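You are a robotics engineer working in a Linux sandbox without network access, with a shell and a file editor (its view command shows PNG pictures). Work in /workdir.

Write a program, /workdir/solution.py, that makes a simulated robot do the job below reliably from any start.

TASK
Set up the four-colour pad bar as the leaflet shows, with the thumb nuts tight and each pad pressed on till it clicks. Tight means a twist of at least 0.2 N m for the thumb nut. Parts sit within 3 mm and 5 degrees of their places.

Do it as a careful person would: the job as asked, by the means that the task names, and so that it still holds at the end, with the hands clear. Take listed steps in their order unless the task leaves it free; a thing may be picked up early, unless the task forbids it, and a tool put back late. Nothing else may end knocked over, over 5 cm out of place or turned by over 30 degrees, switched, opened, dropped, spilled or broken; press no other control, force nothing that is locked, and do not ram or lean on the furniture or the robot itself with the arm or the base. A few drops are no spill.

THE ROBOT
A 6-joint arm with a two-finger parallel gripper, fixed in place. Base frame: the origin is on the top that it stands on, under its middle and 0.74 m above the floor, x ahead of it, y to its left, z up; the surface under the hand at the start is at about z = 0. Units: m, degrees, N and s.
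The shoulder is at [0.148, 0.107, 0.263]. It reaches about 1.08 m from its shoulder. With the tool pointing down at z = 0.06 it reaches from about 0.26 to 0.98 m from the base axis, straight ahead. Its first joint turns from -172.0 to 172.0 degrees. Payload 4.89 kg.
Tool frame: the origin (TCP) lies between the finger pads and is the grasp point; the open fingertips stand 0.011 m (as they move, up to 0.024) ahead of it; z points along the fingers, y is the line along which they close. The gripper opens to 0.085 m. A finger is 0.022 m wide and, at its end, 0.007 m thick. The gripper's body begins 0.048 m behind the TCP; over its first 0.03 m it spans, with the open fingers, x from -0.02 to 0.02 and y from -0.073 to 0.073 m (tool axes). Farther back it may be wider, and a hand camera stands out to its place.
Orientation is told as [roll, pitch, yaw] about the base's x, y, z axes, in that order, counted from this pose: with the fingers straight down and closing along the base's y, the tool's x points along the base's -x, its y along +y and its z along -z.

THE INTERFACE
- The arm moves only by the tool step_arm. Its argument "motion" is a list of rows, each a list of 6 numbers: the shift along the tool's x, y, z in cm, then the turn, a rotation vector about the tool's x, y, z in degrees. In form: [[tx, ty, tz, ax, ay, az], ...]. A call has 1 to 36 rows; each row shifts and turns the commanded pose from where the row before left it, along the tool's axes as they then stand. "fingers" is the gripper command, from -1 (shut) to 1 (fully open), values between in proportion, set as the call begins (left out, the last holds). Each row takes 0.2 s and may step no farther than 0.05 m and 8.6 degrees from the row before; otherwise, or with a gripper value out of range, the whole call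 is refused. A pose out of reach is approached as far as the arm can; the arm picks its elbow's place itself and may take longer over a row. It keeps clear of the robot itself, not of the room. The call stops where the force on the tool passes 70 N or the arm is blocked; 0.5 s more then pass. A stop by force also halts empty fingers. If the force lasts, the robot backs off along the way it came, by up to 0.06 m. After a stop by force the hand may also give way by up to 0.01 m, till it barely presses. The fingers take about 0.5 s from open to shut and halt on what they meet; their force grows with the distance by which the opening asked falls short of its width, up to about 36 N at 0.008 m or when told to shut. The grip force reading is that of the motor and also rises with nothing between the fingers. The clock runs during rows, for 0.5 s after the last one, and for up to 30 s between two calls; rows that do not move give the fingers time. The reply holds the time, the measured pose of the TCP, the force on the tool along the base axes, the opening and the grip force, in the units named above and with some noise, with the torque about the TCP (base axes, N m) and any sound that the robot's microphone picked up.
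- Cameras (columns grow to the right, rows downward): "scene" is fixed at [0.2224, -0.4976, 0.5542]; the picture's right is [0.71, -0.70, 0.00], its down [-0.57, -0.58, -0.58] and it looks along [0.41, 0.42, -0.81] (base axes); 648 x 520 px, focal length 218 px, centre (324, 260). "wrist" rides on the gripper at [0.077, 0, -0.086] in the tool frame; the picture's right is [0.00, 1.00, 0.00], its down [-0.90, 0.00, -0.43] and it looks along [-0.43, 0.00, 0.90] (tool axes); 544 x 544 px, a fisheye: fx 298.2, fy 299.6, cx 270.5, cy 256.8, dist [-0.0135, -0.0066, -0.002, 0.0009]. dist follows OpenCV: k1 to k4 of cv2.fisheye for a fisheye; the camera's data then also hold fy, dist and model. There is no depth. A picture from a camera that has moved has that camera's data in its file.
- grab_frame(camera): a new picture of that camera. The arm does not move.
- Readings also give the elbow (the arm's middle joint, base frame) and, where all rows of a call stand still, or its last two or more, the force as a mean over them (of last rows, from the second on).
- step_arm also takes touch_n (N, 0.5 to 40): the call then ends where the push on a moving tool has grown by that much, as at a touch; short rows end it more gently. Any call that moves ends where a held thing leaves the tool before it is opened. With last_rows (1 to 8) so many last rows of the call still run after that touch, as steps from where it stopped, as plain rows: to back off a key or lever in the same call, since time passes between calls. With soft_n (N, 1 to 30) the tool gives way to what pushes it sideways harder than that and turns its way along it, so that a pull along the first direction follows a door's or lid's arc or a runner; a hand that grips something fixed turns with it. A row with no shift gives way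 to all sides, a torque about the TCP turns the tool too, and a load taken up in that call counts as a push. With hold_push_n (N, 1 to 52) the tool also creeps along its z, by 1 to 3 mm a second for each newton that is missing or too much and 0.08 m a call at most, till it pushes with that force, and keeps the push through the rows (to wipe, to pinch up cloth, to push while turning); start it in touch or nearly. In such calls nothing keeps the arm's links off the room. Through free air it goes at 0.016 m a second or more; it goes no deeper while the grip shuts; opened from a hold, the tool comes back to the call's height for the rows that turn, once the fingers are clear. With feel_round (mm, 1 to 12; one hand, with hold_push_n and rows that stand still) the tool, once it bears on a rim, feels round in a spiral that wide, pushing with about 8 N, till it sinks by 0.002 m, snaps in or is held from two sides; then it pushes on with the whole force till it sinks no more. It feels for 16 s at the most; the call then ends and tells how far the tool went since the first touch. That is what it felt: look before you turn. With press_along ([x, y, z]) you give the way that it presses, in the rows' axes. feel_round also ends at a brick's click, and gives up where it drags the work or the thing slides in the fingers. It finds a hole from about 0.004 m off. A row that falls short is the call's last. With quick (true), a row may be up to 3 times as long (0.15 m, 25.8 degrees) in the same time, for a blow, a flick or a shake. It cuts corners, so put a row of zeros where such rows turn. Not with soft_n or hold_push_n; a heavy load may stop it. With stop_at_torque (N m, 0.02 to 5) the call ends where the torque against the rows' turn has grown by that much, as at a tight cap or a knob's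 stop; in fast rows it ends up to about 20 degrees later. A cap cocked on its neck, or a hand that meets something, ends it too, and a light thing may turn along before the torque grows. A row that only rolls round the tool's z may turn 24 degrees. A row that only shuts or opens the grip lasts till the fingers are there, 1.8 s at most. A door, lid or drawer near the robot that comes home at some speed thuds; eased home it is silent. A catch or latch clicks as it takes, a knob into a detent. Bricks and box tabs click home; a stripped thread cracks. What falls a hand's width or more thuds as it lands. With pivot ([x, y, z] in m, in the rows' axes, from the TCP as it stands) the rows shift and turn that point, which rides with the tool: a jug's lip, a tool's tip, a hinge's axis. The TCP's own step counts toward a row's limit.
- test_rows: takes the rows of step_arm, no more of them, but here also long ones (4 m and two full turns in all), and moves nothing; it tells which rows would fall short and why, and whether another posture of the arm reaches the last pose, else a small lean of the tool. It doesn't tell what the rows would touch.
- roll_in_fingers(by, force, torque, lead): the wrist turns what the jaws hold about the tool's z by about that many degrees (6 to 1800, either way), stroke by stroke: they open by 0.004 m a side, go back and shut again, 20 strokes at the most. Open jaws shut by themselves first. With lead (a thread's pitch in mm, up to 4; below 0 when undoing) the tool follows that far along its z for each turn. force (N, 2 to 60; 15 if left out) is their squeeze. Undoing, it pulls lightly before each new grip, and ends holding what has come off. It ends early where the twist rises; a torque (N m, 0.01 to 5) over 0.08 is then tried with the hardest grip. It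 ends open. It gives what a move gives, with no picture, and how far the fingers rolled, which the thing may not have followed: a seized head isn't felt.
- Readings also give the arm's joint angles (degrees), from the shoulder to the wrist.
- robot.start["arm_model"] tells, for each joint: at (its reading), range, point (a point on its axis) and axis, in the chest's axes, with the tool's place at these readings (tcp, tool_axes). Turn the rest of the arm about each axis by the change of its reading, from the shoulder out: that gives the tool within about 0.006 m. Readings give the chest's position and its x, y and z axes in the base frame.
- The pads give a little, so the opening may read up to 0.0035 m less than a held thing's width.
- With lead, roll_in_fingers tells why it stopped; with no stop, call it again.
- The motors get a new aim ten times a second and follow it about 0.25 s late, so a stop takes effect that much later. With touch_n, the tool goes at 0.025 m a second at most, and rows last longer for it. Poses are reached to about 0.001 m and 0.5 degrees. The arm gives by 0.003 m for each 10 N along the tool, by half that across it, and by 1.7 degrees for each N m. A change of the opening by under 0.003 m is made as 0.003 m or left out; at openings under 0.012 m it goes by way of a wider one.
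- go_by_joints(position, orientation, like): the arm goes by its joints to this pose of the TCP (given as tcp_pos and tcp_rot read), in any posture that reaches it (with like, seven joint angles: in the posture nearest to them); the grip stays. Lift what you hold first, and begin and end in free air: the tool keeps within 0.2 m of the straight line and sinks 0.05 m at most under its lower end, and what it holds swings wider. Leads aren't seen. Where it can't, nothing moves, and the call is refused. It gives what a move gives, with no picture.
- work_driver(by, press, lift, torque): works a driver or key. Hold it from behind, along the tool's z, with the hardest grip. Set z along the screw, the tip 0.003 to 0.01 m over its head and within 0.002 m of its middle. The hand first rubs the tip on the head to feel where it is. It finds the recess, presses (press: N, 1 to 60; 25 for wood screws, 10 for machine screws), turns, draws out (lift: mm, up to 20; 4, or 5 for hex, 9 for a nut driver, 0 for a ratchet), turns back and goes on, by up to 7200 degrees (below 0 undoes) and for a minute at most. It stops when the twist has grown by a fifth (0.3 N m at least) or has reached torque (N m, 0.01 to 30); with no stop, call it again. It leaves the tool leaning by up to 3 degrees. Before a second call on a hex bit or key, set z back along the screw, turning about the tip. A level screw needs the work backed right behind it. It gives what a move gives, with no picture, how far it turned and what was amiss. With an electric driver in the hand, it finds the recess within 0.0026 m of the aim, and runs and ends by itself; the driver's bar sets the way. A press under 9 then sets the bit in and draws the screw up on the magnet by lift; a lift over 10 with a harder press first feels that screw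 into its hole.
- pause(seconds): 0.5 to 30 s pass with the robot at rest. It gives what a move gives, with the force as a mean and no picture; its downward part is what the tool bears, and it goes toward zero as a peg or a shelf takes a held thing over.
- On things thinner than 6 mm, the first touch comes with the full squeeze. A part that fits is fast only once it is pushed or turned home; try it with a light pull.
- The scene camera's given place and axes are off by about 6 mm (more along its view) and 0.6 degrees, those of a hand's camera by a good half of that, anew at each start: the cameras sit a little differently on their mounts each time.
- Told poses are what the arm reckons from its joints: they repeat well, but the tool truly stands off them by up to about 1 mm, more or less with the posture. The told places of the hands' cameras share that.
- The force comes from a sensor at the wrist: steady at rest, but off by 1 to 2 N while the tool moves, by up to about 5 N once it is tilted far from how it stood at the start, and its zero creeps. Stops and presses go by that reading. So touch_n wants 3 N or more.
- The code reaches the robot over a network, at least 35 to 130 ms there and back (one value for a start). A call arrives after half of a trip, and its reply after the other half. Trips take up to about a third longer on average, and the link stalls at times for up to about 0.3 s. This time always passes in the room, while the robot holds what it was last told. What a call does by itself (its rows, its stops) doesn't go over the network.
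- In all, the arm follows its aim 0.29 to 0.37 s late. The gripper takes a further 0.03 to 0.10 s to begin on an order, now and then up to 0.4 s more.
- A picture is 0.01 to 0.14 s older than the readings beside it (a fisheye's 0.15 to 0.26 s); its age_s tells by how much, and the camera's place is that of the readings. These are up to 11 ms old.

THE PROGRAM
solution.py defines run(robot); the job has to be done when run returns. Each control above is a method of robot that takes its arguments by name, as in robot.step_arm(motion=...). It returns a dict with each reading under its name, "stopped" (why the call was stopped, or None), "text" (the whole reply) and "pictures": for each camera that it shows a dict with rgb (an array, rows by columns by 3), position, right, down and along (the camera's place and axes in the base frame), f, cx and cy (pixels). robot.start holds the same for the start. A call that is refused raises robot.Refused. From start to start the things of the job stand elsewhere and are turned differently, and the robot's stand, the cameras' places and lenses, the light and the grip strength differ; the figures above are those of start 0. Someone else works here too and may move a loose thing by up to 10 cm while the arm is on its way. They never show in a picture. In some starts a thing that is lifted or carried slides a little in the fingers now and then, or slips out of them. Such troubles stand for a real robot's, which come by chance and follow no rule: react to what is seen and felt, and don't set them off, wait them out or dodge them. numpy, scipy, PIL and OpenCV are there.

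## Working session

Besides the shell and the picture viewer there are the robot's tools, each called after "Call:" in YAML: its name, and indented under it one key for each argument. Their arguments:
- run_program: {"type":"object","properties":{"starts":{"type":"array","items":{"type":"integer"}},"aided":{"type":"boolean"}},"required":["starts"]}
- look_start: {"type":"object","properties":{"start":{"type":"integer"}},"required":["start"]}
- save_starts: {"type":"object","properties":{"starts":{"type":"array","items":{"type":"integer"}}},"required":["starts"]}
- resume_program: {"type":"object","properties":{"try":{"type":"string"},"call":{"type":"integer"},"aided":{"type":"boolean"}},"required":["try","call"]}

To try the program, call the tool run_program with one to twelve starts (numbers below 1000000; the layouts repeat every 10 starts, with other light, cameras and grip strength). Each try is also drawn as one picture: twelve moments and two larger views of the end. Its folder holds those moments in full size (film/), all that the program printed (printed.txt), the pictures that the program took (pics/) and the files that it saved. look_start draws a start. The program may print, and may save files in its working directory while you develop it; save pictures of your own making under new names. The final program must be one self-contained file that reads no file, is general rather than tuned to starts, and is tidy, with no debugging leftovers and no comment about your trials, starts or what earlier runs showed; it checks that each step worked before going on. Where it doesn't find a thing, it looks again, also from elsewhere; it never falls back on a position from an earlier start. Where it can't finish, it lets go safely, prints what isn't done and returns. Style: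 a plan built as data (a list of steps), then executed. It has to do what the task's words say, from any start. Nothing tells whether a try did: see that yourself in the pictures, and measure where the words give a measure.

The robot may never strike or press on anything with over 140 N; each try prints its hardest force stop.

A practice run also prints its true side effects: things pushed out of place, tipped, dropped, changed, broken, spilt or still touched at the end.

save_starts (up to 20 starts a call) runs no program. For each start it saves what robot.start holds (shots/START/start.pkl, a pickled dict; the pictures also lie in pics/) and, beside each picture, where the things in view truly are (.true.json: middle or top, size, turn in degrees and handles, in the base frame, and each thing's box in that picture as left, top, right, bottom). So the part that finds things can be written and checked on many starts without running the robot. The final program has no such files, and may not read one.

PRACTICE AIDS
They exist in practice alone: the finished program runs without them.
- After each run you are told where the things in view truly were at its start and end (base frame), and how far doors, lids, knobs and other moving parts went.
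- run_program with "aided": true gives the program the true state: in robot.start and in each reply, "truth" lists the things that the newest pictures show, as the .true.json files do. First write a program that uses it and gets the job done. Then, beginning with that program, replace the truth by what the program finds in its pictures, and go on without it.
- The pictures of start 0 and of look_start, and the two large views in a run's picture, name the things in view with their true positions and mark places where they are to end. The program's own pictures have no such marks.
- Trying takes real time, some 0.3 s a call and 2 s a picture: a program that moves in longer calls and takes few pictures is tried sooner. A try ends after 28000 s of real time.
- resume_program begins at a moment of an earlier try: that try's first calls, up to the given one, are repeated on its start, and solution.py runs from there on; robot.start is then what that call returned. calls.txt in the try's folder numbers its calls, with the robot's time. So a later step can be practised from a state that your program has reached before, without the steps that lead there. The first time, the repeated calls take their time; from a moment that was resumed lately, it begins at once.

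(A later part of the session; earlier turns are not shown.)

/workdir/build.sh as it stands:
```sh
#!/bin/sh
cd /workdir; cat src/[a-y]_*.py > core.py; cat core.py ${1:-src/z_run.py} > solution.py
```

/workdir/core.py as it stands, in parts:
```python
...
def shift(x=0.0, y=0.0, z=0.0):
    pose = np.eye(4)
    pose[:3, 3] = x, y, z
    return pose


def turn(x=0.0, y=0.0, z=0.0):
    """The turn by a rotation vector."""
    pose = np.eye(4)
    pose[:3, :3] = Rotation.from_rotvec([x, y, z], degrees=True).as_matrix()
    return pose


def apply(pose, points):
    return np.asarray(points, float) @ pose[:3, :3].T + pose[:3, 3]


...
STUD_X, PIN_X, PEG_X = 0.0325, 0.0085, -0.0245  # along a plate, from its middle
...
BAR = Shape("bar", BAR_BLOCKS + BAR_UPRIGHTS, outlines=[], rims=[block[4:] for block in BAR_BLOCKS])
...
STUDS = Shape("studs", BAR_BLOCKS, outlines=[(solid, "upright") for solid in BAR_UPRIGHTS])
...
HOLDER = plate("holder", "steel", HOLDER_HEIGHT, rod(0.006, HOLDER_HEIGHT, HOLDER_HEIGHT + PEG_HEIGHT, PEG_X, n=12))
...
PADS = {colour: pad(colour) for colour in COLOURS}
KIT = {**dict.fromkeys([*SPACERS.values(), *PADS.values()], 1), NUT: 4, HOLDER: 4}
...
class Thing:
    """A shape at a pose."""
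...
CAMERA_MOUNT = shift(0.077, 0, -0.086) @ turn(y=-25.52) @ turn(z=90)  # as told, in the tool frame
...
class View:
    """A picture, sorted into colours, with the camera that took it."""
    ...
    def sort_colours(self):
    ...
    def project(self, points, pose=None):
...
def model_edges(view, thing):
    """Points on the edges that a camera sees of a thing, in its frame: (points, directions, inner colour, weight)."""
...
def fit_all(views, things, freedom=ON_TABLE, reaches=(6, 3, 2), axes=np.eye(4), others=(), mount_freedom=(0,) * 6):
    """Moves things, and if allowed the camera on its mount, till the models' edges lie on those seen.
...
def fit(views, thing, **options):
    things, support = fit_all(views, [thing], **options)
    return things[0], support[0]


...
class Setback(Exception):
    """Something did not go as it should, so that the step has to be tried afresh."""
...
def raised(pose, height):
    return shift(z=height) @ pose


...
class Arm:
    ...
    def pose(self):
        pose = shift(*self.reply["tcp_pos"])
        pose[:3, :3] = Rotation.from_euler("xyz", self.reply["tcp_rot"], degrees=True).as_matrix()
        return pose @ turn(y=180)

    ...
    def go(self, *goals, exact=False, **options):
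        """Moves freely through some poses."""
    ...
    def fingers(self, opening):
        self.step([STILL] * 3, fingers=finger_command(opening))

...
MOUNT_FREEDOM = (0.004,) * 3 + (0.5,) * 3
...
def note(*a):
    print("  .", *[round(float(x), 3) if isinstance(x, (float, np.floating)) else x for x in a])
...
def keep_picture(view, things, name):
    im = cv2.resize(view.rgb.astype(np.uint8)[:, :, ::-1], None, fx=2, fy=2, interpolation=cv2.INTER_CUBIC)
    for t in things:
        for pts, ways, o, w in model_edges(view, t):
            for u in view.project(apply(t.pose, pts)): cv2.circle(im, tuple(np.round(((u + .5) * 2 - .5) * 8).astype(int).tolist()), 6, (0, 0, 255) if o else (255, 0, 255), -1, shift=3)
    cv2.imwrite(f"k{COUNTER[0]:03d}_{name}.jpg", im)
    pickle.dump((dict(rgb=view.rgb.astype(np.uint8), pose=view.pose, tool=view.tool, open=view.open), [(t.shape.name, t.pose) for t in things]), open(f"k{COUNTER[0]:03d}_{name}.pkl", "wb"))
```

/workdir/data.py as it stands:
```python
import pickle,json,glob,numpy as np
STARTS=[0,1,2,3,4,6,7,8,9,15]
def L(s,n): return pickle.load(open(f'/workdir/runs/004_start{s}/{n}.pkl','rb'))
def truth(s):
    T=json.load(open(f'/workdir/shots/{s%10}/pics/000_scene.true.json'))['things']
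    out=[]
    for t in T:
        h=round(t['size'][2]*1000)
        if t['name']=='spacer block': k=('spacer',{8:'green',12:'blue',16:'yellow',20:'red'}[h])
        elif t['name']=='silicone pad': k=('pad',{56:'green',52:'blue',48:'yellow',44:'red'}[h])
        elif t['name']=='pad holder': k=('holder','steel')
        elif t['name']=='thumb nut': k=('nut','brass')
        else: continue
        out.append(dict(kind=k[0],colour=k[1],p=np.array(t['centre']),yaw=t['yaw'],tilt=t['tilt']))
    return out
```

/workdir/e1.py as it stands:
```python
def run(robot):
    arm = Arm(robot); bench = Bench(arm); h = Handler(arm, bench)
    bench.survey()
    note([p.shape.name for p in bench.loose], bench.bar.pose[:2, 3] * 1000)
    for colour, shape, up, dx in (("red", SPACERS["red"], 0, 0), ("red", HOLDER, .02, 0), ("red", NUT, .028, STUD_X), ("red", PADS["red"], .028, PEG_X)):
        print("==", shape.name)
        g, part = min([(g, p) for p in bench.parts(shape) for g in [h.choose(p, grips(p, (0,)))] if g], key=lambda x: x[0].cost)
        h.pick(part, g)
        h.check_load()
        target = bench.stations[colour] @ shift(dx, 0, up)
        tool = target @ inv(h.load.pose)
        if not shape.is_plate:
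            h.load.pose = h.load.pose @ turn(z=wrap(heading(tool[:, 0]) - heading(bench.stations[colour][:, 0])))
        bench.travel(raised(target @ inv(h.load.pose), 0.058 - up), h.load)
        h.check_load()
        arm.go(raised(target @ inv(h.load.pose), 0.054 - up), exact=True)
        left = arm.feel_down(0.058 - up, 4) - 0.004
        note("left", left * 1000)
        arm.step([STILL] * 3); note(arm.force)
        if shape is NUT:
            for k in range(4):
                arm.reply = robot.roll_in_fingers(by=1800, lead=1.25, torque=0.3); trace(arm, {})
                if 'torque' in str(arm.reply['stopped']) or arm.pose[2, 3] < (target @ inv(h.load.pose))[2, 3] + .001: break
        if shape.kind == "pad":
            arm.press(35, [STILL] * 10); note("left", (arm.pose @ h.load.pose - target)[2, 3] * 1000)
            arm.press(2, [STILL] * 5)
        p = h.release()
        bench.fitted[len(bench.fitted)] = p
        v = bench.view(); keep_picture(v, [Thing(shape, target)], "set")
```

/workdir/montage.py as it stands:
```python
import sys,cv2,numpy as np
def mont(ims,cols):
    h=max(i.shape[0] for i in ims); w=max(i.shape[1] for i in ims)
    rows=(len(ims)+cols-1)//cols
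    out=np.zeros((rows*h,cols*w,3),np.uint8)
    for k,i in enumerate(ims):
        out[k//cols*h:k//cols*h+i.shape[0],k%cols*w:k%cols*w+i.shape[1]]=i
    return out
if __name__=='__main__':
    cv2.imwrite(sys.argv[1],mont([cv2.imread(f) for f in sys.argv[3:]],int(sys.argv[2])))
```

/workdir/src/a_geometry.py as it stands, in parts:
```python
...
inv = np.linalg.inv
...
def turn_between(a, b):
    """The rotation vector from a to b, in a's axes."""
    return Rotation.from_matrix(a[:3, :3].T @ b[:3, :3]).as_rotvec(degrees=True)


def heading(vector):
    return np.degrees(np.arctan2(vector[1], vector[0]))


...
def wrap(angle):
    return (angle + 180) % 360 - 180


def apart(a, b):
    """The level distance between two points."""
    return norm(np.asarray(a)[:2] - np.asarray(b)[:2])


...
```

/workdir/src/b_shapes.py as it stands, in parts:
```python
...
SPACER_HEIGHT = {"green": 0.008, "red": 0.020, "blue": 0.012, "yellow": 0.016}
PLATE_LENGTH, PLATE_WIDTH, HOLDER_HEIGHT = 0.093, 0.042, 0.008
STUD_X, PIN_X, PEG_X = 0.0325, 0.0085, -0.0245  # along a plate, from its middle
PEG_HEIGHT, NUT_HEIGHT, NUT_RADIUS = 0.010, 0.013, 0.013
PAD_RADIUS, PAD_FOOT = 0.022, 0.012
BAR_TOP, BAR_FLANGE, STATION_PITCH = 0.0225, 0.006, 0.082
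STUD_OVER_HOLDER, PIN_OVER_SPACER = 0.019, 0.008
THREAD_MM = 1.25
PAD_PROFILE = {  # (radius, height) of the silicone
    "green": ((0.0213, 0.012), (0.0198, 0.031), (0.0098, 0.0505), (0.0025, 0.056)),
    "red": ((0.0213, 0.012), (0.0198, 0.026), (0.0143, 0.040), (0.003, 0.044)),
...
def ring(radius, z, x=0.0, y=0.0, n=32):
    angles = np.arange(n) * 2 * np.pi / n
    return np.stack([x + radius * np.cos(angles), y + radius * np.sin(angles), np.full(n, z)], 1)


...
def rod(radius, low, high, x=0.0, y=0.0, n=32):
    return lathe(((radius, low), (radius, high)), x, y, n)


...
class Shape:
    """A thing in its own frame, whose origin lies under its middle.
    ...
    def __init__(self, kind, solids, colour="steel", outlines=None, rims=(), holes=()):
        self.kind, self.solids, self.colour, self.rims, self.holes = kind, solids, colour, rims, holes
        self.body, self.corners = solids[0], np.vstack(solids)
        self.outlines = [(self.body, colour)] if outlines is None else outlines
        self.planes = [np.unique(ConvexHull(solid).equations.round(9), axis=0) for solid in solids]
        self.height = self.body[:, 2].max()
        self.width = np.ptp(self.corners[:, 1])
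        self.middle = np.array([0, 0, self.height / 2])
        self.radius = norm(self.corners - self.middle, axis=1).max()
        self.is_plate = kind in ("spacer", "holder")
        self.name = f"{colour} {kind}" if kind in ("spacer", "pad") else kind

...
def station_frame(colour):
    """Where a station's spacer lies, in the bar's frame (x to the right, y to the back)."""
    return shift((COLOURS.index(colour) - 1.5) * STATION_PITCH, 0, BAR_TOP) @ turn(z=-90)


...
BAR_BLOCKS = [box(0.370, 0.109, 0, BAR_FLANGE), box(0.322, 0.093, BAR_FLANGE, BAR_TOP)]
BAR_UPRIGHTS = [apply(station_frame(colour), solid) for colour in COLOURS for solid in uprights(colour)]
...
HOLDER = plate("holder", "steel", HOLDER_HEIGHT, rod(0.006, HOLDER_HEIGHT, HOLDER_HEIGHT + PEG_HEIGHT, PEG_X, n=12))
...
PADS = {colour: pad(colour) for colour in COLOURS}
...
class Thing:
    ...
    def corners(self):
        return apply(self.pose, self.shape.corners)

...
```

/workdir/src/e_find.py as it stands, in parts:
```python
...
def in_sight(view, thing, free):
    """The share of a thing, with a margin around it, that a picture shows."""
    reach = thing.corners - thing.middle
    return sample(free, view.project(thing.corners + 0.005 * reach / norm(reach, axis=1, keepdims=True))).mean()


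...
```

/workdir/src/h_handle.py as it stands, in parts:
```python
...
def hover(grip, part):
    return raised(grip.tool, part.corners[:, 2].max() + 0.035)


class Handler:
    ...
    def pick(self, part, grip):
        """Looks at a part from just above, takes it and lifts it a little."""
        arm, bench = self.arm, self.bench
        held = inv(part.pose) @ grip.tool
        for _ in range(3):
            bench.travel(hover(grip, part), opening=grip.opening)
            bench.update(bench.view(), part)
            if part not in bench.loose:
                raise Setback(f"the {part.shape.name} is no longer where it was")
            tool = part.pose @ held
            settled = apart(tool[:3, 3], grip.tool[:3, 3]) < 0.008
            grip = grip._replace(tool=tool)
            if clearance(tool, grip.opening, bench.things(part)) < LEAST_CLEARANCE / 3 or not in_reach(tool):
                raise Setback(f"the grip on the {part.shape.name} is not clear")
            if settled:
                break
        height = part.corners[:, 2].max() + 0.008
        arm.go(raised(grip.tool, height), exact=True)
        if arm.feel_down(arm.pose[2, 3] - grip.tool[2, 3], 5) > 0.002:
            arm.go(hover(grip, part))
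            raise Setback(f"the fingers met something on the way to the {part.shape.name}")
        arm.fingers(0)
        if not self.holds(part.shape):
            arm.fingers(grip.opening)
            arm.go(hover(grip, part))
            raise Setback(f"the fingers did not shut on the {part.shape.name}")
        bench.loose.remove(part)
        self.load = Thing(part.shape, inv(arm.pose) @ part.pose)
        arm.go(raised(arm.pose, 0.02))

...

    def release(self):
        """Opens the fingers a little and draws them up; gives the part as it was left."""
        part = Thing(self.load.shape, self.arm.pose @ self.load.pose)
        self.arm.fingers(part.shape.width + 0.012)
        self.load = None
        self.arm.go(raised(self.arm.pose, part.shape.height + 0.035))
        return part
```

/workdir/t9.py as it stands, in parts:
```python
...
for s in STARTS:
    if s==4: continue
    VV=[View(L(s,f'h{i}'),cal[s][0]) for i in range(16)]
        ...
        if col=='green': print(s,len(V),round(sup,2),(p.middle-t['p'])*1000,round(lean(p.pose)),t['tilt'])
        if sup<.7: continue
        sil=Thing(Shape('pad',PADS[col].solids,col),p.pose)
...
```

View /workdir/v/a.png

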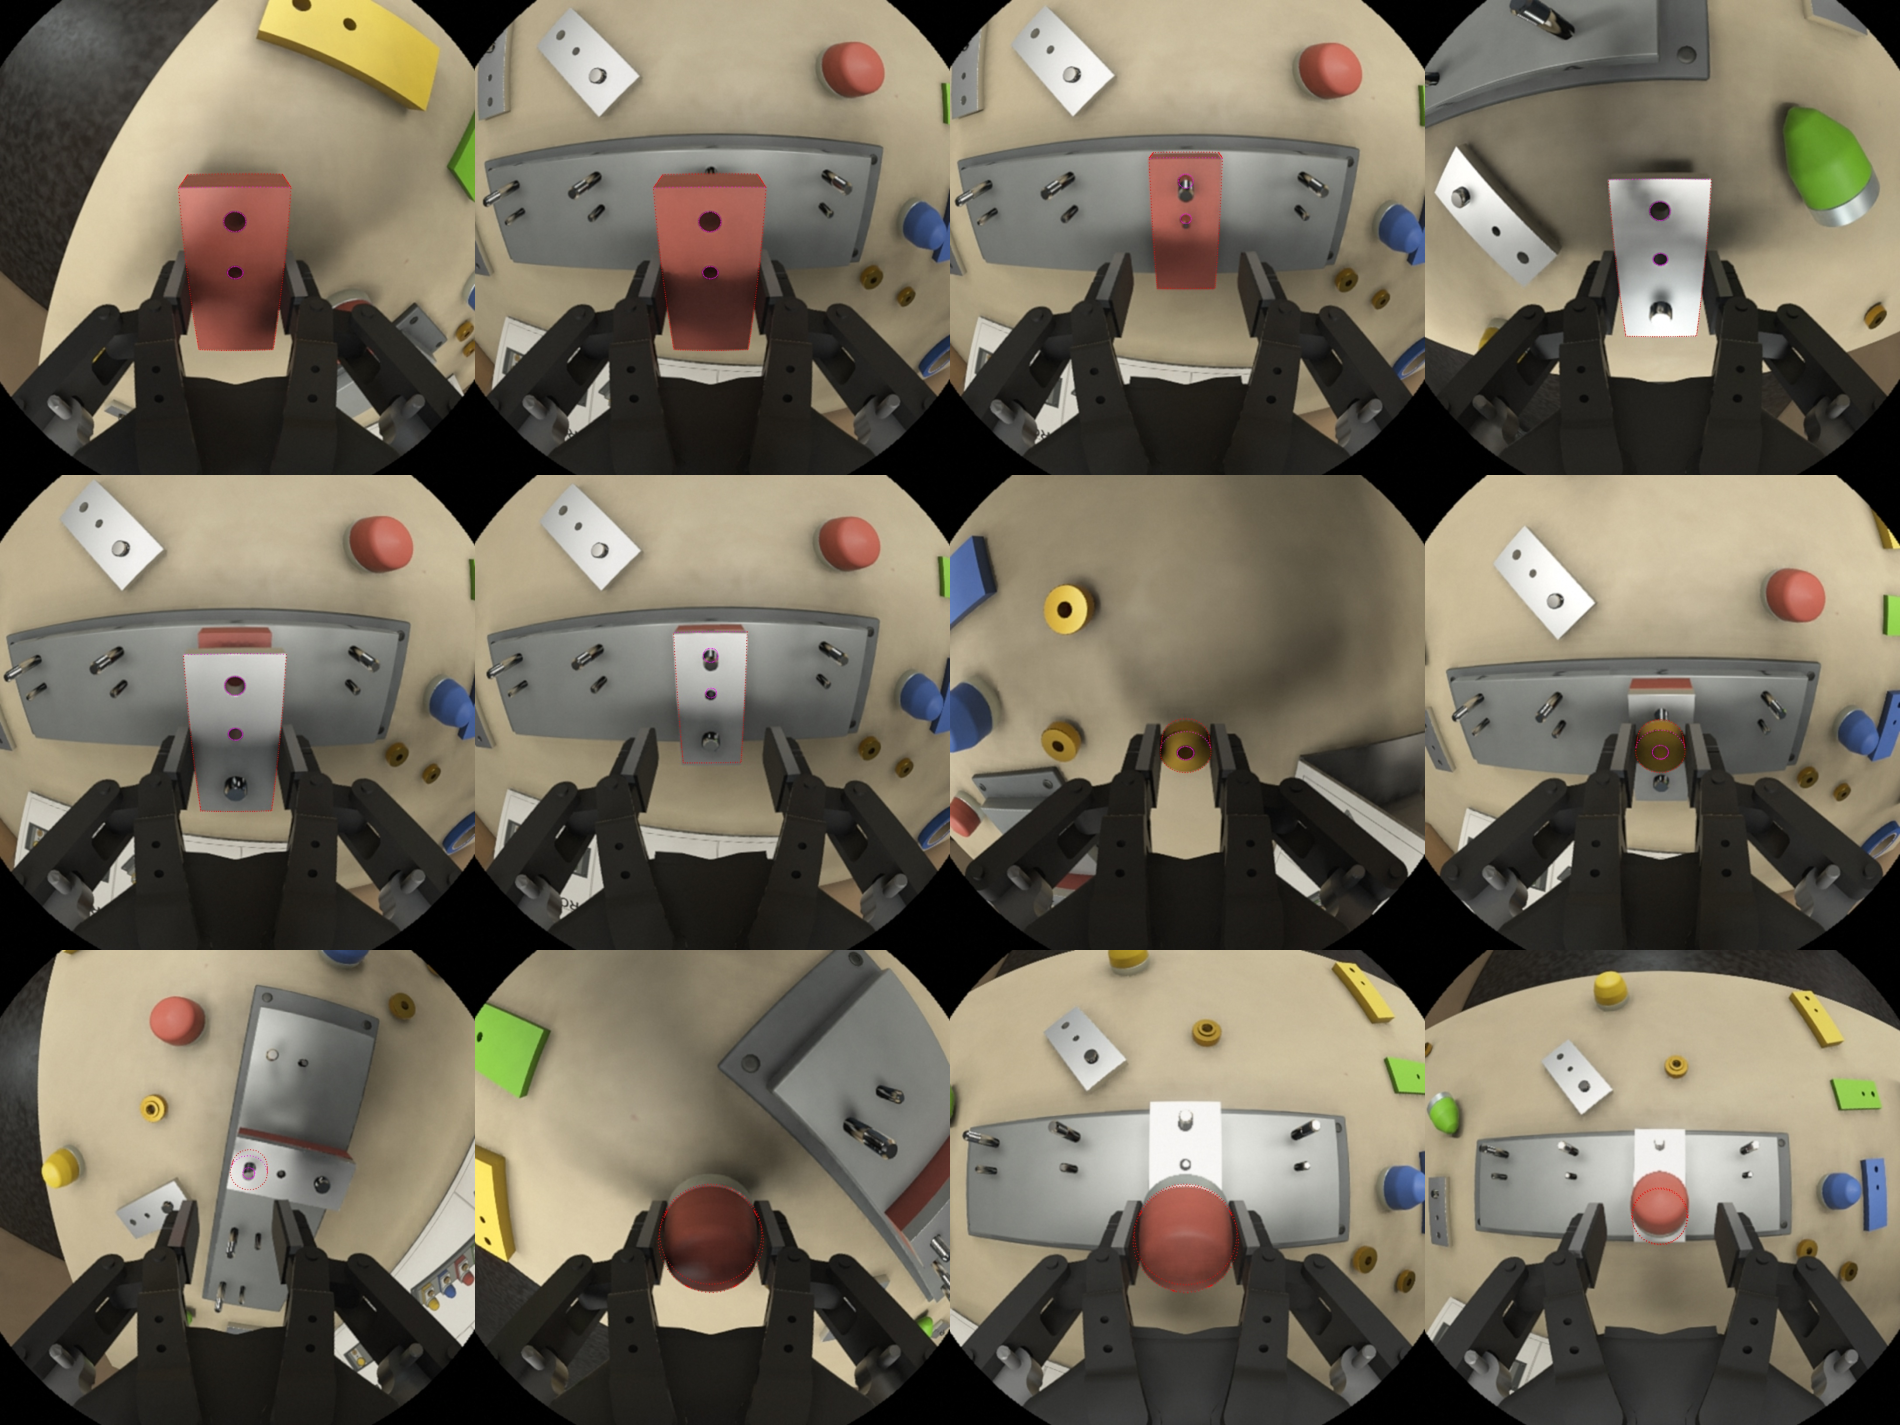

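```bash
cd /workdir && cat > dv.py <<'E'
from core import *
from montage import mont
import glob
by={s.name:s for s in [*KIT,BAR,STUDS]}
def load(f):
    d,th=pickle.load(open(f,'rb')); p=pickle.load(open('/workdir/runs/004_start0/s0.pkl','rb')); p['rgb']=d['rgb']
    v=View(p,CAMERA_MOUNT); v.pose,v.tool,v.open=d['pose'],d['tool'],d['open']; v.sort_colours()
    return v,[Thing(by[n],q) for n,q in th]
def crop(v,things,u,half=60,k=4):
    im=cv2.resize(np.clip(v.rgb*1.2,0,255).astype(np.uint8)[:,:,::-1],None,fx=k,fy=k,interpolation=cv2.INTER_CUBIC)
    for t in things:
        for pts,ways,o,w in model_edges(v,t):
            for q in v.project(apply(t.pose,pts)): cv2.circle(im,tuple(np.round(((q+.5)*k-.5)*8).astype(int).tolist()),8,(255,255,0) if o else (255,0,255),-1,shift=3)
    h=half*k; u=(np.array(u)*k).astype(int); return cv2.copyMakeBorder(im,h,h,h,h,0)[u[1]:u[1]+2*h,u[0]:u[0]+2*h].copy()
E
python3 - <<'E'
from dv import *
R='runs/006_start2/'
ims=[]
v,t=load(R+'k052_hand.pkl'); n=Thing(NUT,v.tool@shift(0,0,.0255)@turn(x=180)); ims+=[crop(v,[],(270,310)),crop(v,[n],(270,310))]
v,t=load(R+'k069_hand.pkl'); n=Thing(PADS['red'],v.tool@shift(0,0,.0238)@turn(x=180)); ims+=[crop(v,[],(270,325),80,3),crop(v,[n],(270,325),80,3)]
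v,t=load(R+'k070_hand.pkl'); ims+=[crop(v,[],(293,95),30,8)]
v,t=load(R+'k063_set.pkl'); ims+=[crop(v,[],(175,182),30,8),crop(v,[Thing(HOLDER,t[0].pose@shift(-STUD_X,0,-.0065))],(325,255),80,3)]
v,t=load(R+'k046_set.pkl'); t[0].pose[2,3]=.044; ims+=[crop(v,t,(270,260),80,3)]
cv2.imwrite('v/a.png',mont(ims,4))
E
```

```text
(no output)
```

View /workdir/v/a.png

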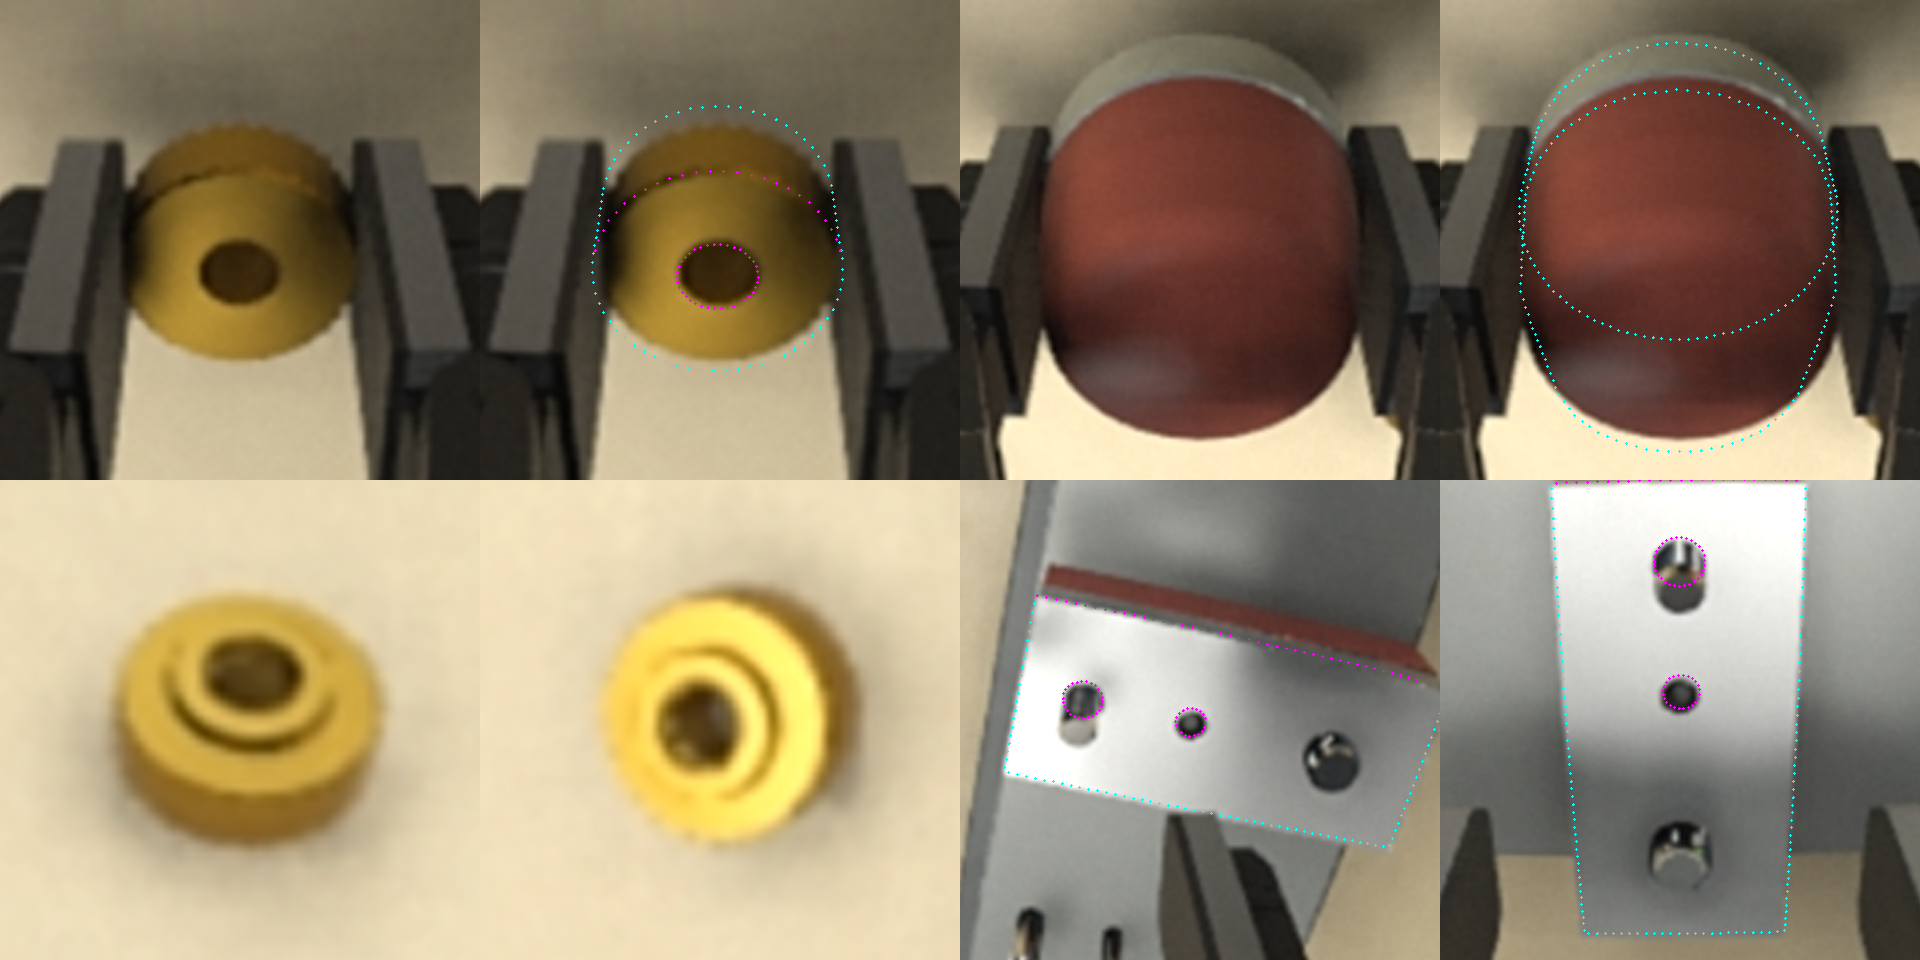

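```bash
cd /workdir && python3 - <<'E'
p='/workdir/src/b_shapes.py'; s=open(p).read()
s=s.replace('= 0.0225, 0.006','= 0.024, 0.006')
s=s.replace('''NUT = Shape("nut", [rod(NUT_RADIUS, 0, NUT_HEIGHT)], "brass", rims=[ring(NUT_RADIUS, NUT_HEIGHT)], holes=[ring(0.0042, NUT_HEIGHT)])''',
'''NUT_DISC = rod(0.0124, NUT_COLLAR, NUT_HEIGHT)
NUT = Shape("nut", [NUT_DISC, rod(0.008, 0, NUT_COLLAR, n=12)], "brass", rims=[ring(0.0122, NUT_HEIGHT)], holes=[ring(0.0042, NUT_HEIGHT)])''')
s=s.replace('PEG_HEIGHT, NUT_HEIGHT, NUT_RADIUS = 0.010, 0.013, 0.013','PEG_HEIGHT, NUT_HEIGHT, NUT_COLLAR = 0.010, 0.013, 0.003')
open(p,'w').write(s)
E
./build.sh; python3 - <<'E'
from dv import *
from data import *
from t3 import match
cal=pickle.load(open('cal.pkl','rb'))
R='runs/006_start2/'; ims=[]
# peg
peg=rod(.006,.008,.0175,PEG_X); PEG=Shape('peg',[HOLDER.body],outlines=[(peg,'upright')],rims=[],holes=[ring(.005,.018,PEG_X)])
E=[];N=[]
for s in STARTS:
    V=[View(L(s,f'h{i}'),cal[s][0]) for i in range(16)]
    for n,p in cal[s][1]:
        if n!='holder': continue
        h=Thing(HOLDER,p); W=[v for v in V if in_sight(v,h,v.open)>.95 and apart(v.eye,h.middle)<.17]
        if len(W)<2: continue
        h,_=fit(W,h,reaches=(3,2)); g,sup=fit(W,Thing(PEG,h.pose),freedom=(.01,.01,0,0,0,0),reaches=(4,3,2))
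        E.append([*(inv(h.pose)@g.pose)[:2,3]*1000,sup])
    for t in truth(s):
        if t['kind']=='nut':
            h=Thing(NUT,shift(*t['p'][:2])); W=[v for v in V if in_sight(v,h,v.open)>.95 and apart(v.eye,h.middle)<.17]
            if len(W)>2: g,sup=fit(W,h,freedom=(.01,.01,.01,0,0,0)); N.append([g.pose[2,3]*1000,sup])
print('peg',np.percentile(E,[25,50,75],axis=0),len(E)); print('nut',np.percentile(N,[25,50,75],axis=0))
v,t=load(R+'k039_hand.pkl'); ims+=[crop(v,[Thing(Shape('x',[HOLDER.body],outlines=[(rod(.006,.008,.018,PEG_X),'metal')]),t[0].pose)],(270,360),40,6)]
v,t=load(R+'k052_hand.pkl'); n=Thing(NUT,v.tool@shift(0,0,.0255)@turn(x=180)); n,sup=fit([v],n,reaches=(6,3,2)); print(sup,(inv(v.tool)@n.pose)[:3,3]*1000); ims+=[crop(v,[n],(270,310))]
v,t=load(R+'k069_hand.pkl'); n=Thing(PADS['red'],v.tool@shift(0,0,.0238)@turn(x=180)); n,sup=fit([v],n,reaches=(6,3,2)); print(sup,(inv(v.tool)@n.pose)[:3,3]*1000); ims+=[crop(v,[n],(270,325),80,3)]
v,t=load(R+'k033_set.pkl'); b=t[0].pose.copy(); b[2,3]=.024; b=b@inv(station_frame('red'))
full=Shape('x',BAR_BLOCKS,outlines=[(s,'metal') for s in BAR_UPRIGHTS])
for u in ((130,220),(410,220),(35,230),(270,230)): ims+=[crop(v,[Thing(full,b)],u,40,6)]
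cv2.imwrite('v/a.png',mont(ims,4))
E
```

```text
peg [[ 0.83 -0.15  0.84]
 [ 0.97  0.03  0.87]
 [ 1.09  0.18  0.9 ]] 20
nut [[-2.1   0.92]
 [-1.91  0.94]
 [-1.73  0.95]]
0.9545454545454546 [ 0.46  0.15 25.5 ]
0.7475728155339806 [ 1.86  0.17 23.81]
```

View /workdir/v/a.png

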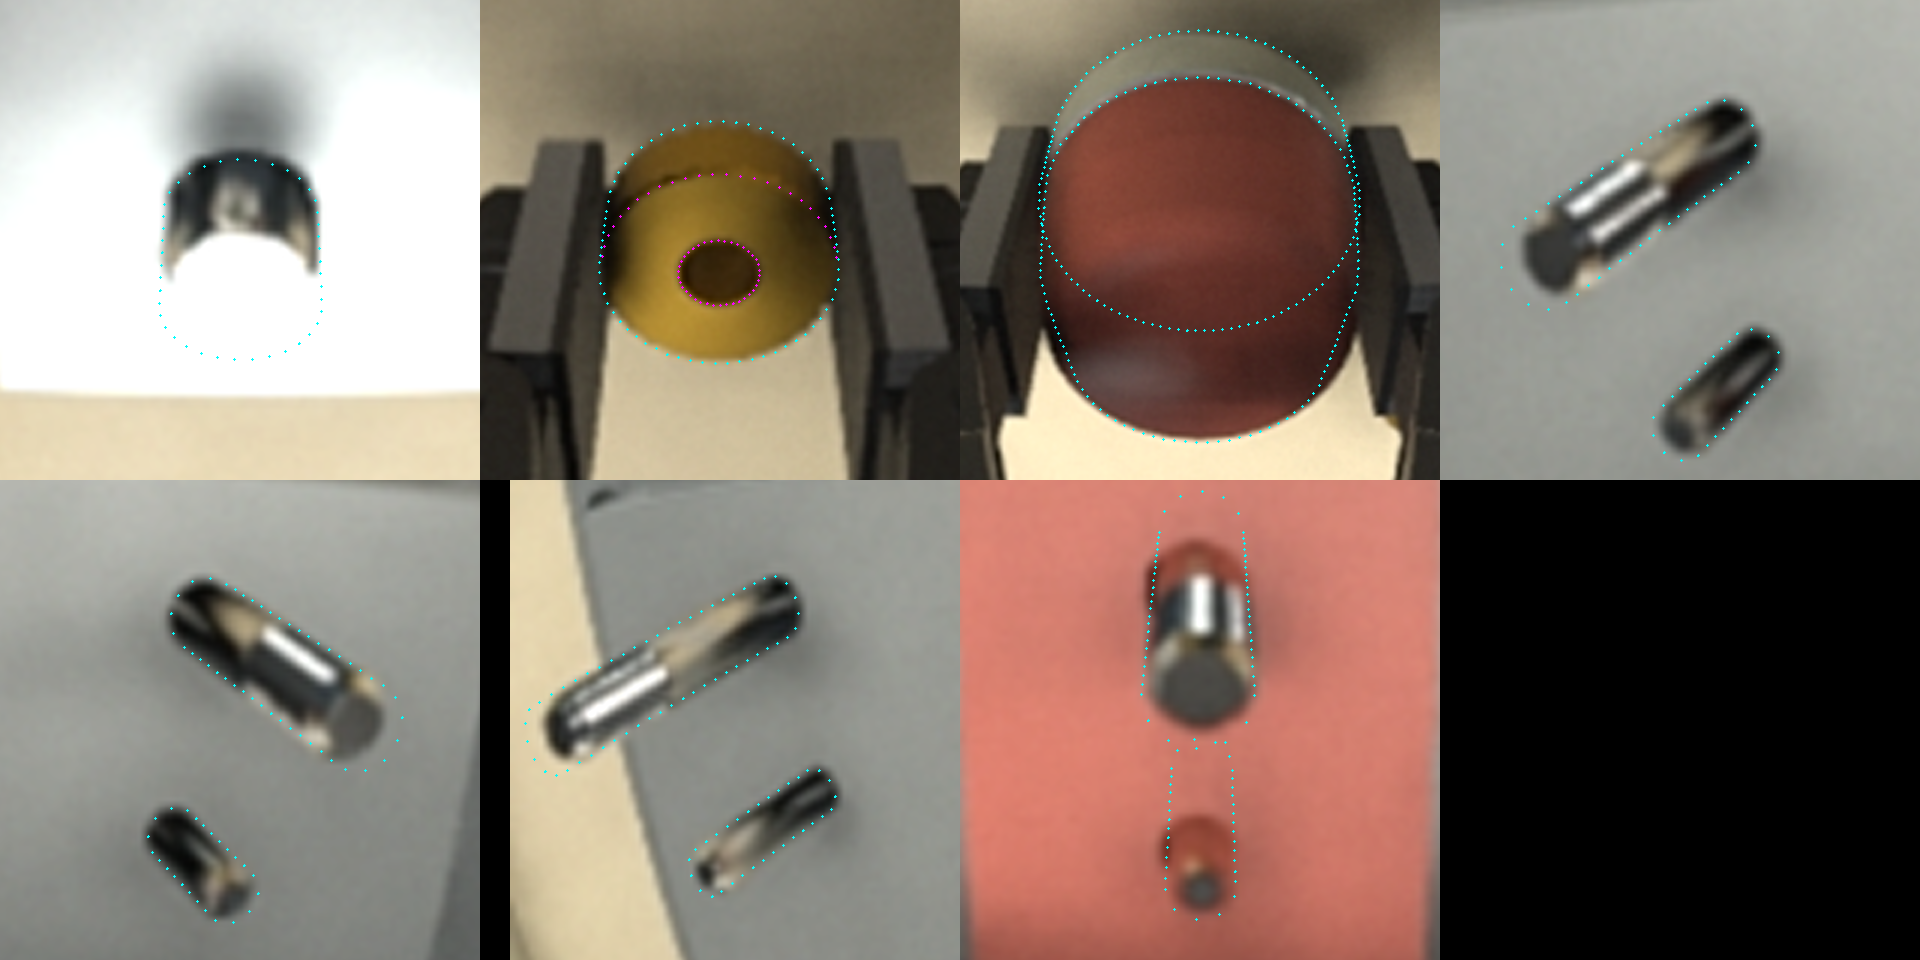

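```bash
cd /workdir && sed -i 's/0.0325, 0.0085, -0.0245/0.0325, 0.0085, -0.0235/; s/STUD_OVER_HOLDER, PIN_OVER_SPACER = 0.019, 0.008/STUD_OVER_HOLDER, PIN_OVER_SPACER = 0.017, 0.007/' src/b_shapes.py && ./build.sh && python3 - <<'E'
from dv import *
from data import *
cal=pickle.load(open('cal.pkl','rb')); D={}
def only(sh,holes):
    return Shape(sh.kind,sh.solids,sh.colour,outlines=[] if holes else None,rims=[] if holes else sh.rims,holes=sh.holes if holes else [])
for s in STARTS:
    V=[View(L(s,f'h{i}'),cal[s][0]) for i in range(16)]
    P=[Thing(by[n],p) for n,p in cal[s][1]]+[Thing(NUT,shift(*t['p'][:2])) for t in truth(s) if t['kind']=='nut']
    for h in P:
        W=[v for v in V if in_sight(v,h,v.open)>.95 and apart(v.eye,h.middle)<.2]
        if len(W)<3: continue
        h,_=fit(W,h,freedom=(.01,.01,.01,0,0,10))
        D.setdefault(h.shape.name,[]).append([h.pose[2,3]*1000]+[fit(W,Thing(only(h.shape,k),h.pose),freedom=(.01,.01,.01,0,0,0),reaches=(3,2,2))[0].pose[2,3]*1000 for k in (1,0)])
for k,v in D.items(): print(k,len(v),'all,holes,edges',np.median(v,0),np.std(v,0))
import json
for t in json.load(open('shots/2/pics/000_scene.true.json'))['things'][:12:3]+json.load(open('shots/2/pics/000_scene.true.json'))['things'][8:10]: print({k:t[k] for k in t if k!='box'})
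E
```

```text
red spacer 1 all,holes,edges [-1.89 -1.95 -1.88] [0. 0. 0.]
holder 14 all,holes,edges [0.17 0.06 0.16] [0.3  0.37 0.3 ]
nut 34 all,holes,edges [-1.91 -1.87 -1.98] [0.49 0.56 0.53]
{'name': 'spacer block', 'centre': [0.284, -0.164, 0.004], 'size': [0.042, 0.093, 0.008], 'yaw': -82.0, 'tilt': 0, 'foot_top_z': [0.0, 0.008]}
{'name': 'pad holder', 'centre': [0.861, -0.008, 0.009], 'size': [0.042, 0.093, 0.018], 'yaw': -179.0, 'tilt': 0, 'foot_top_z': [0.0, 0.018]}
{'name': 'spacer block', 'centre': [0.331, -0.28, 0.008], 'size': [0.042, 0.093, 0.016], 'yaw': 21.0, 'tilt': 0, 'foot_top_z': [0.0, 0.016]}
{'name': 'silicone pad', 'centre': [0.841, -0.132, 0.02], 'size': [0.044, 0.044, 0.056], 'yaw': 132.0, 'tilt': 97, 'foot_top_z': [-0.005, 0.045]}
{'name': 'thumb nut', 'centre': [0.398, 0.112, 0.007], 'size': [0.026, 0.026, 0.013], 'yaw': -20.0, 'tilt': 0, 'foot_top_z': [0.0, 0.013]}
{'name': 'silicone pad', 'centre': [0.841, -0.132, 0.02], 'size': [0.044, 0.044, 0.056], 'yaw': 132.0, 'tilt': 97, 'foot_top_z': [-0.005, 0.045]}
```

```bash
cd /workdir && sed -i 's/HOLDER_HEIGHT = 0.093, 0.042, 0.008/HOLDER_HEIGHT = 0.093, 0.042, 0.010/; s/PEG_HEIGHT, NUT_HEIGHT, NUT_COLLAR = 0.010/PEG_HEIGHT, NUT_HEIGHT, NUT_COLLAR = 0.008/; s/STUD_OVER_HOLDER, PIN_OVER_SPACER = 0.017/STUD_OVER_HOLDER, PIN_OVER_SPACER = 0.015/' src/b_shapes.py && sed -i 's/^ALL=.*/ALL=list(KIT)/' t3.py && ./build.sh && python3 - <<'E'
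from dv import *
from data import *
cal=pickle.load(open('cal.pkl','rb')); D={}; E=[]
peg=rod(.006,.010,.0175,PEG_X); PEG=Shape('peg',[HOLDER.body],outlines=[(peg,'upright')])
for s in STARTS:
    V=[View(L(s,f'h{i}'),cal[s][0]) for i in range(16)]+[View(L(s,f's{i}'),cal[s][0]) for i in range(6)]
    b,lf,P=pickle.load(open(f'v/lay{s}.pkl','rb')); P=[Thing(by[n],p) for n,p in P if by[n].is_plate]
    P,sup=fit_all(V,P,reaches=(6,3,2,2),mount_freedom=MOUNT_FREEDOM); cal[s]=(inv(V[0].tool)@V[0].pose,[(p.shape.name,p.pose) for p in P])
    for h in P+[Thing(NUT,shift(*t['p'][:2])) for t in truth(s) if t['kind']=='nut']:
        W=[v for v in V if in_sight(v,h,v.open)>.95 and apart(v.eye,h.middle)<.2]
        if len(W)<3: continue
        h,_=fit(W,h,freedom=(.01,.01,.01,0,0,10)); D.setdefault(h.shape.name,[]).append(h.pose[2,3]*1000)
        if h.shape is HOLDER: g,sup=fit(W,Thing(PEG,h.pose),freedom=(.01,.01,0,0,0,0),reaches=(4,3,2)); E.append([*(inv(h.pose)@g.pose)[:2,3]*1000,sup])
pickle.dump(cal,open('cal.pkl','wb'))
for k,v in D.items(): print(k,len(v),np.median(v).round(2),np.std(v).round(2))
print('peg',np.percentile(E,[25,50,75],axis=0).ravel())
E
sed -i 's/    if s==4: continue//; s/if sup<.7: continue/if sup<.6: continue/; s/sil=Thing(Shape(.pad.,PADS\[col\].solids,col),p.pose)/sil=Thing(Shape("pad",PADS[col].solids,col),p.pose)/; s/if col==.green.: print(s,len(V).*/print(col[0],round(sup,2),round(p.middle[2]*1000,1),end="; ")/' t9.py; python3 t9.py
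```

```text
red spacer 8 -0.07 0.23
holder 27 0.07 0.35
green spacer 9 0.03 0.4
yellow spacer 10 0.02 0.31
blue spacer 7 -0.14 0.14
nut 38 -0.05 0.38
peg [-0.24 -0.15  0.91 -0.07  0.01  0.95  0.04  0.22  0.98]
g 0.9 19.6; r 0.85 22.0; b 0.88 26.0; y 0.77 24.0; r 0.84 22.0; b 0.84 26.0; y 0.84 24.0; g 0.87 19.9; r 0.83 22.0; b 0.85 26.0; y 0.67 20.4; g 0.96 20.3; r 0.79 22.0; b 0.88 26.0; y 0.8 24.0; g 0.94 19.9; r 0.87 22.0; b 0.87 26.0; y 0.72 24.0; g 0.9 20.3; r 0.85 22.0; b 0.89 26.0; y 0.84 24.0; g 0.94 20.2; r 0.84 22.0; b 0.9 26.0; y 0.77 24.0; g 0.87 19.8; r 0.8 22.0; b 0.81 26.0; y 0.74 24.0; g 0.88 20.4; b 0.87 26.0; y 0.76 24.0; g 0.96 19.7; b 0.9 26.0; green 34 [21.7 12.  20.3 31.2  9.9 50.2  2.1 55.9] 0.52 0.38
red 28 [21.4 12.  20.  26.9 18.1 36.5  3.  44. ] 0.92 0.3
blue 42 [21.5 12.  20.5 28.  13.2 45.   3.  52. ] 0.36 0.32
yellow 30 [21.4 12.  20.5 26.2 15.7 40.6  2.1 47.9] 0.87 0.66
```

```bash
cd /workdir && python3 - <<'E'
p='src/b_shapes.py'; s=open(p).read()
a=s.index('    "green": ((0.0213'); b=s.index('}\n\n\ndef box')
s=s[:a]+'''    "green": ((0.0216, 0.012), (0.0203, 0.0312), (0.0099, 0.0502), (0.002, 0.056)),
    "red": ((0.0215, 0.012), (0.0202, 0.026), (0.0181, 0.0365), (0.003, 0.044)),
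    "blue": ((0.0215, 0.012), (0.0205, 0.028), (0.0132, 0.045), (0.003, 0.052)),
    "yellow": ((0.0215, 0.012), (0.0205, 0.0262), (0.0157, 0.0406), (0.002, 0.048)),
'''+s[b:]
s=s.replace('''        self.width = np.ptp(self.corners[:, 1])
''','''        self.width = NUT_WIDTH if kind == "nut" else np.ptp(self.corners[:, 1])
''').replace('PAD_RADIUS, PAD_FOOT = 0.022, 0.012','NUT_WIDTH, PAD_RADIUS, PAD_FOOT = 0.026, 0.022, 0.012')
open(p,'w').write(s)
p='src/h_handle.py'; s=open(p).read()
a=s.index('        arm.fingers(0)\n'); b=s.index('    def release')
s=s[:a]+'''        for _ in range(2):
            arm.fingers(0)
            if not self.holds(part.shape):
                arm.fingers(grip.opening)
                arm.go(hover(grip, part))
                raise Setback(f"the fingers did not shut on the {part.shape.name}")
            view = bench.view()
            seen, support = fit([view], part, reaches=(8, 4, 2, 2))
            keep_picture(view, [seen], "grip")
            note("gripped", (inv(view.tool) @ seen.pose - inv(grip.tool) @ part.pose)[:3, 3] * 1000, support, arm.gap)
            off = (inv(view.tool) @ seen.pose - inv(held))[0, 3]
            part.pose = seen.pose
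            if part.shape is not NUT or abs(off) < 0.0004:
                break
            arm.fingers(part.shape.width + 0.006)
            arm.go(arm.pose @ shift(off), exact=True)
        bench.loose.remove(part)
        self.load = Thing(part.shape, inv(view.tool) @ part.pose)
        self.sighted = self.sight(view, self.load.pose, (4, 2, 2))[0]
        arm.go(raised(arm.pose, 0.02))

    def holds(self, shape):
        return -0.0045 < self.arm.gap - shape.width < 0.002

    def sight(self, view, guess, reaches):
        """The pose in the tool's frame that fits a picture of the held part best."""
        shape = self.load.shape
        freedom = (0.005, 0.0003, 0.003, 0, 5, 0) if shape.is_plate else (0.002, 0.0003, 0.001, 0, 1, 0)
        seen, support = fit([view], Thing(shape, view.tool @ guess), freedom=freedom, reaches=reaches, axes=view.tool)
        keep_picture(view, [seen], "hand")
        return inv(view.tool) @ seen.pose, support

    def check_load(self):
        """Measures how far the held part has slid in the fingers."""
        if not self.holds(self.load.shape):
            raise Setback(f"the {self.load.shape.name} has slipped out")
        pose, support = self.sight(self.bench.view(), self.sighted, (8, 4, 2, 2))
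        note("in hand", (self.sighted - self.load.pose)[:3, 3] * 1000, turn_between(self.load.pose, self.sighted), (pose - self.sighted)[:3, 3] * 1000, turn_between(self.sighted, pose), support, self.arm.gap)

'''+s[b:]
open(p,'w').write(s)
p='e1.py'; s=open(p).read()
s=s.replace('.028','.030').replace("        h.check_load()\n        target","        target")
s=s.replace('''            h.load.pose = h.load.pose @ turn(z=wrap(heading(tool[:, 0]) - heading(bench.stations[colour][:, 0])))''','''            target = target @ turn(z=-wrap(heading(tool[:, 0]) - heading(bench.stations[colour][:, 0])))''')
open(p,'w').write(s)
E
./build.sh e1.py
```

```text
(no output)
```

Call:
run_program:
  starts: [2]

```text
start 2: the program crashed; ended at 188 s after 93 calls; force stops 0; side effects: none; picture: runs/007_start2/film.png
truly, at the start (base frame, m): spacer block middle [0.284, -0.164, 0.004], turned -82.0 degrees; pad holder middle [0.76, -0.189, 0.009], turned 179.0 degrees; spacer block middle [0.462, -0.255, 0.01], turned -52.0 degrees; pad holder middle [0.861, -0.008, 0.009], turned -179.0 degrees; spacer block middle [0.272, -0.028, 0.006], turned 3.0 degrees; pad holder middle [0.654, -0.168, 0.009], turned 39.0 degrees; spacer block middle [0.331, -0.28, 0.008], turned 21.0 degrees; pad holder middle [0.996, -0.112, 0.009], turned -82.0 degrees; thumb nut middle [0.398, 0.112, 0.007], turned -20.0 degrees; silicone pad middle [0.841, -0.132, 0.02], turned 132.0 degrees; thumb nut middle [0.319, 0.069, 0.007], turned -91.0 degrees; silicone pad middle [0.459, -0.157, 0.022], turned 166.0 degrees; thumb nut middle [0.393, 0.031, 0.007], turned -155.0 degrees; silicone pad middle [0.354, -0.034, 0.026], turned 157.0 degrees; thumb nut middle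 [0.973, -0.28, 0.007], turned 105.0 degrees; silicone pad middle [0.619, -0.285, 0.024], turned 44.0 degrees
truly, at the end (base frame, m): spacer block middle [0.284, -0.164, 0.004], turned -82.0 degrees; pad holder middle [0.559, -0.044, 0.053], turned 0.0 degrees; spacer block middle [0.559, -0.045, 0.034], turned 0.0 degrees; pad holder middle [0.861, -0.008, 0.009], turned -179.0 degrees; spacer block middle [0.272, -0.028, 0.006], turned 3.0 degrees; pad holder middle [0.654, -0.168, 0.009], turned 39.0 degrees; spacer block middle [0.331, -0.28, 0.008], turned 21.0 degrees; pad holder middle [0.996, -0.112, 0.009], turned -82.0 degrees; thumb nut middle [0.398, 0.112, 0.007], turned -20.0 degrees; silicone pad middle [0.841, -0.132, 0.02], turned 132.0 degrees; thumb nut middle [0.319, 0.069, 0.007], turned -91.0 degrees; silicone pad middle [0.459, -0.157, 0.022], turned 166.0 degrees; thumb nut middle [0.393, 0.032, 0.007], turned -155.0 degrees; silicone pad middle [0.354, -0.034, 0.026], turned 157.0 degrees; thumb nut middle [0.973, -0.28, 0.007], turned 105.0 degrees; silicone pad middle [0.619, -0.285, 0.024], turned 44.0 degrees
  . bar marks 0.602
  . mount [-2.3   1.15 -2.15] [0.15 0.1  0.15] [0.96 0.99 0.94 0.96]
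  . mount [-1.83  0.51 -1.33] [0.09 0.13 0.18] [0.92 0.98 0.98 0.98 0.99 0.99 0.97 0.97 0.99]
  . studs z 0.001
  . green station [-0.02  0.09] 0.957
  . red station [-0.1   0.12] 0.932
  . blue station [ 0.12 -0.1 ] 0.936
  . yellow station [-0.06 -0.11] 0.953
  . ['green spacer', 'red spacer', 'blue spacer', 'yellow spacer', 'green pad', 'red pad', 'blue pad', 'yellow pad', 'nut', 'nut', 'nut', 'nut', 'holder', 'holder', 'holder', 'holder'] [600.35 -43.54]
== red spacer
  . look red spacer [-0.05 -0.04 -0.  ] 1.0 0.997
    t106 [0.4622, -0.2545, 0.0244] F [ 0.14 -0.07  0.14] T [0.0, 0.03, 0.03] gap 0.058 {'touch_n': 5}
  . gripped [0.35 0.21 0.42] 1.0 0.042
  . in hand [-0.06  0.01  0.11] [-0.    0.05  0.  ] [ 0.03  0.   -0.02] [ 0.   -0.03 -0.  ] 1.0 0.042
    t120 [0.5594, -0.0441, 0.0487] F [-0.3 -0.5  0. ] T [0.05, -0.05, 0.0] gap 0.042 {'touch_n': 4} stopped in row 17: the force on the tool changed by as much as was asked; the commanded pose now lies on the row's line, as far along as the tool got
  . left 0.5
  . [-0.48 -0.1   0.26]
== holder
  . look holder [-0.04 -0.3  -0.  ] 0.995 0.992
    t138 [0.7604, -0.1895, 0.0241] F [0.2  0.04 0.33] T [-0.03, 0.01, 0.02] gap 0.058 {'touch_n': 5}
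  . gripped [ 0.57  0.19 -0.03] 1.0 0.042
  . in hand [-0.07 -0.01  0.12] [ 0.    0.02 -0.  ] [0.05 0.02 0.07] [-0.   -0.03  0.  ] 1.0 0.042
    t154 [0.5589, -0.0432, 0.0682] F [0.3 0.2 1.1] T [-0.06, -0.01, 0.03] gap 0.042 {'touch_n': 4} stopped in row 12: the force on the tool changed by as much as was asked; the commanded pose now lies on the row's line, as far along as the tool got
  . left 0.2
  . [0.34 0.04 0.4 ]
== nut
  . look nut [-0.03 -0.14 -0.  ] 0.95 0.85
    t170 [0.3936, 0.0327, 0.025] F [-0.06  0.28  0.05] T [-0.04, 0.02, 0.01] gap 0.0424 {'touch_n': 5}
  . gripped [-0.54  0.23 -0.46] 0.976 0.026
  . gripped [ 1.74 -0.97 -0.49] 0.988 0.026
Traceback (most recent call last):
  File "solution.py", line 1140, in run
    h.check_load()
    ~~~~~~~~~~~~^^
  File "solution.py", line 1094, in check_load
    raise Setback(f"the {self.load.shape.name} has slipped out")
<run_path>.Setback: the nut has slipped out
```

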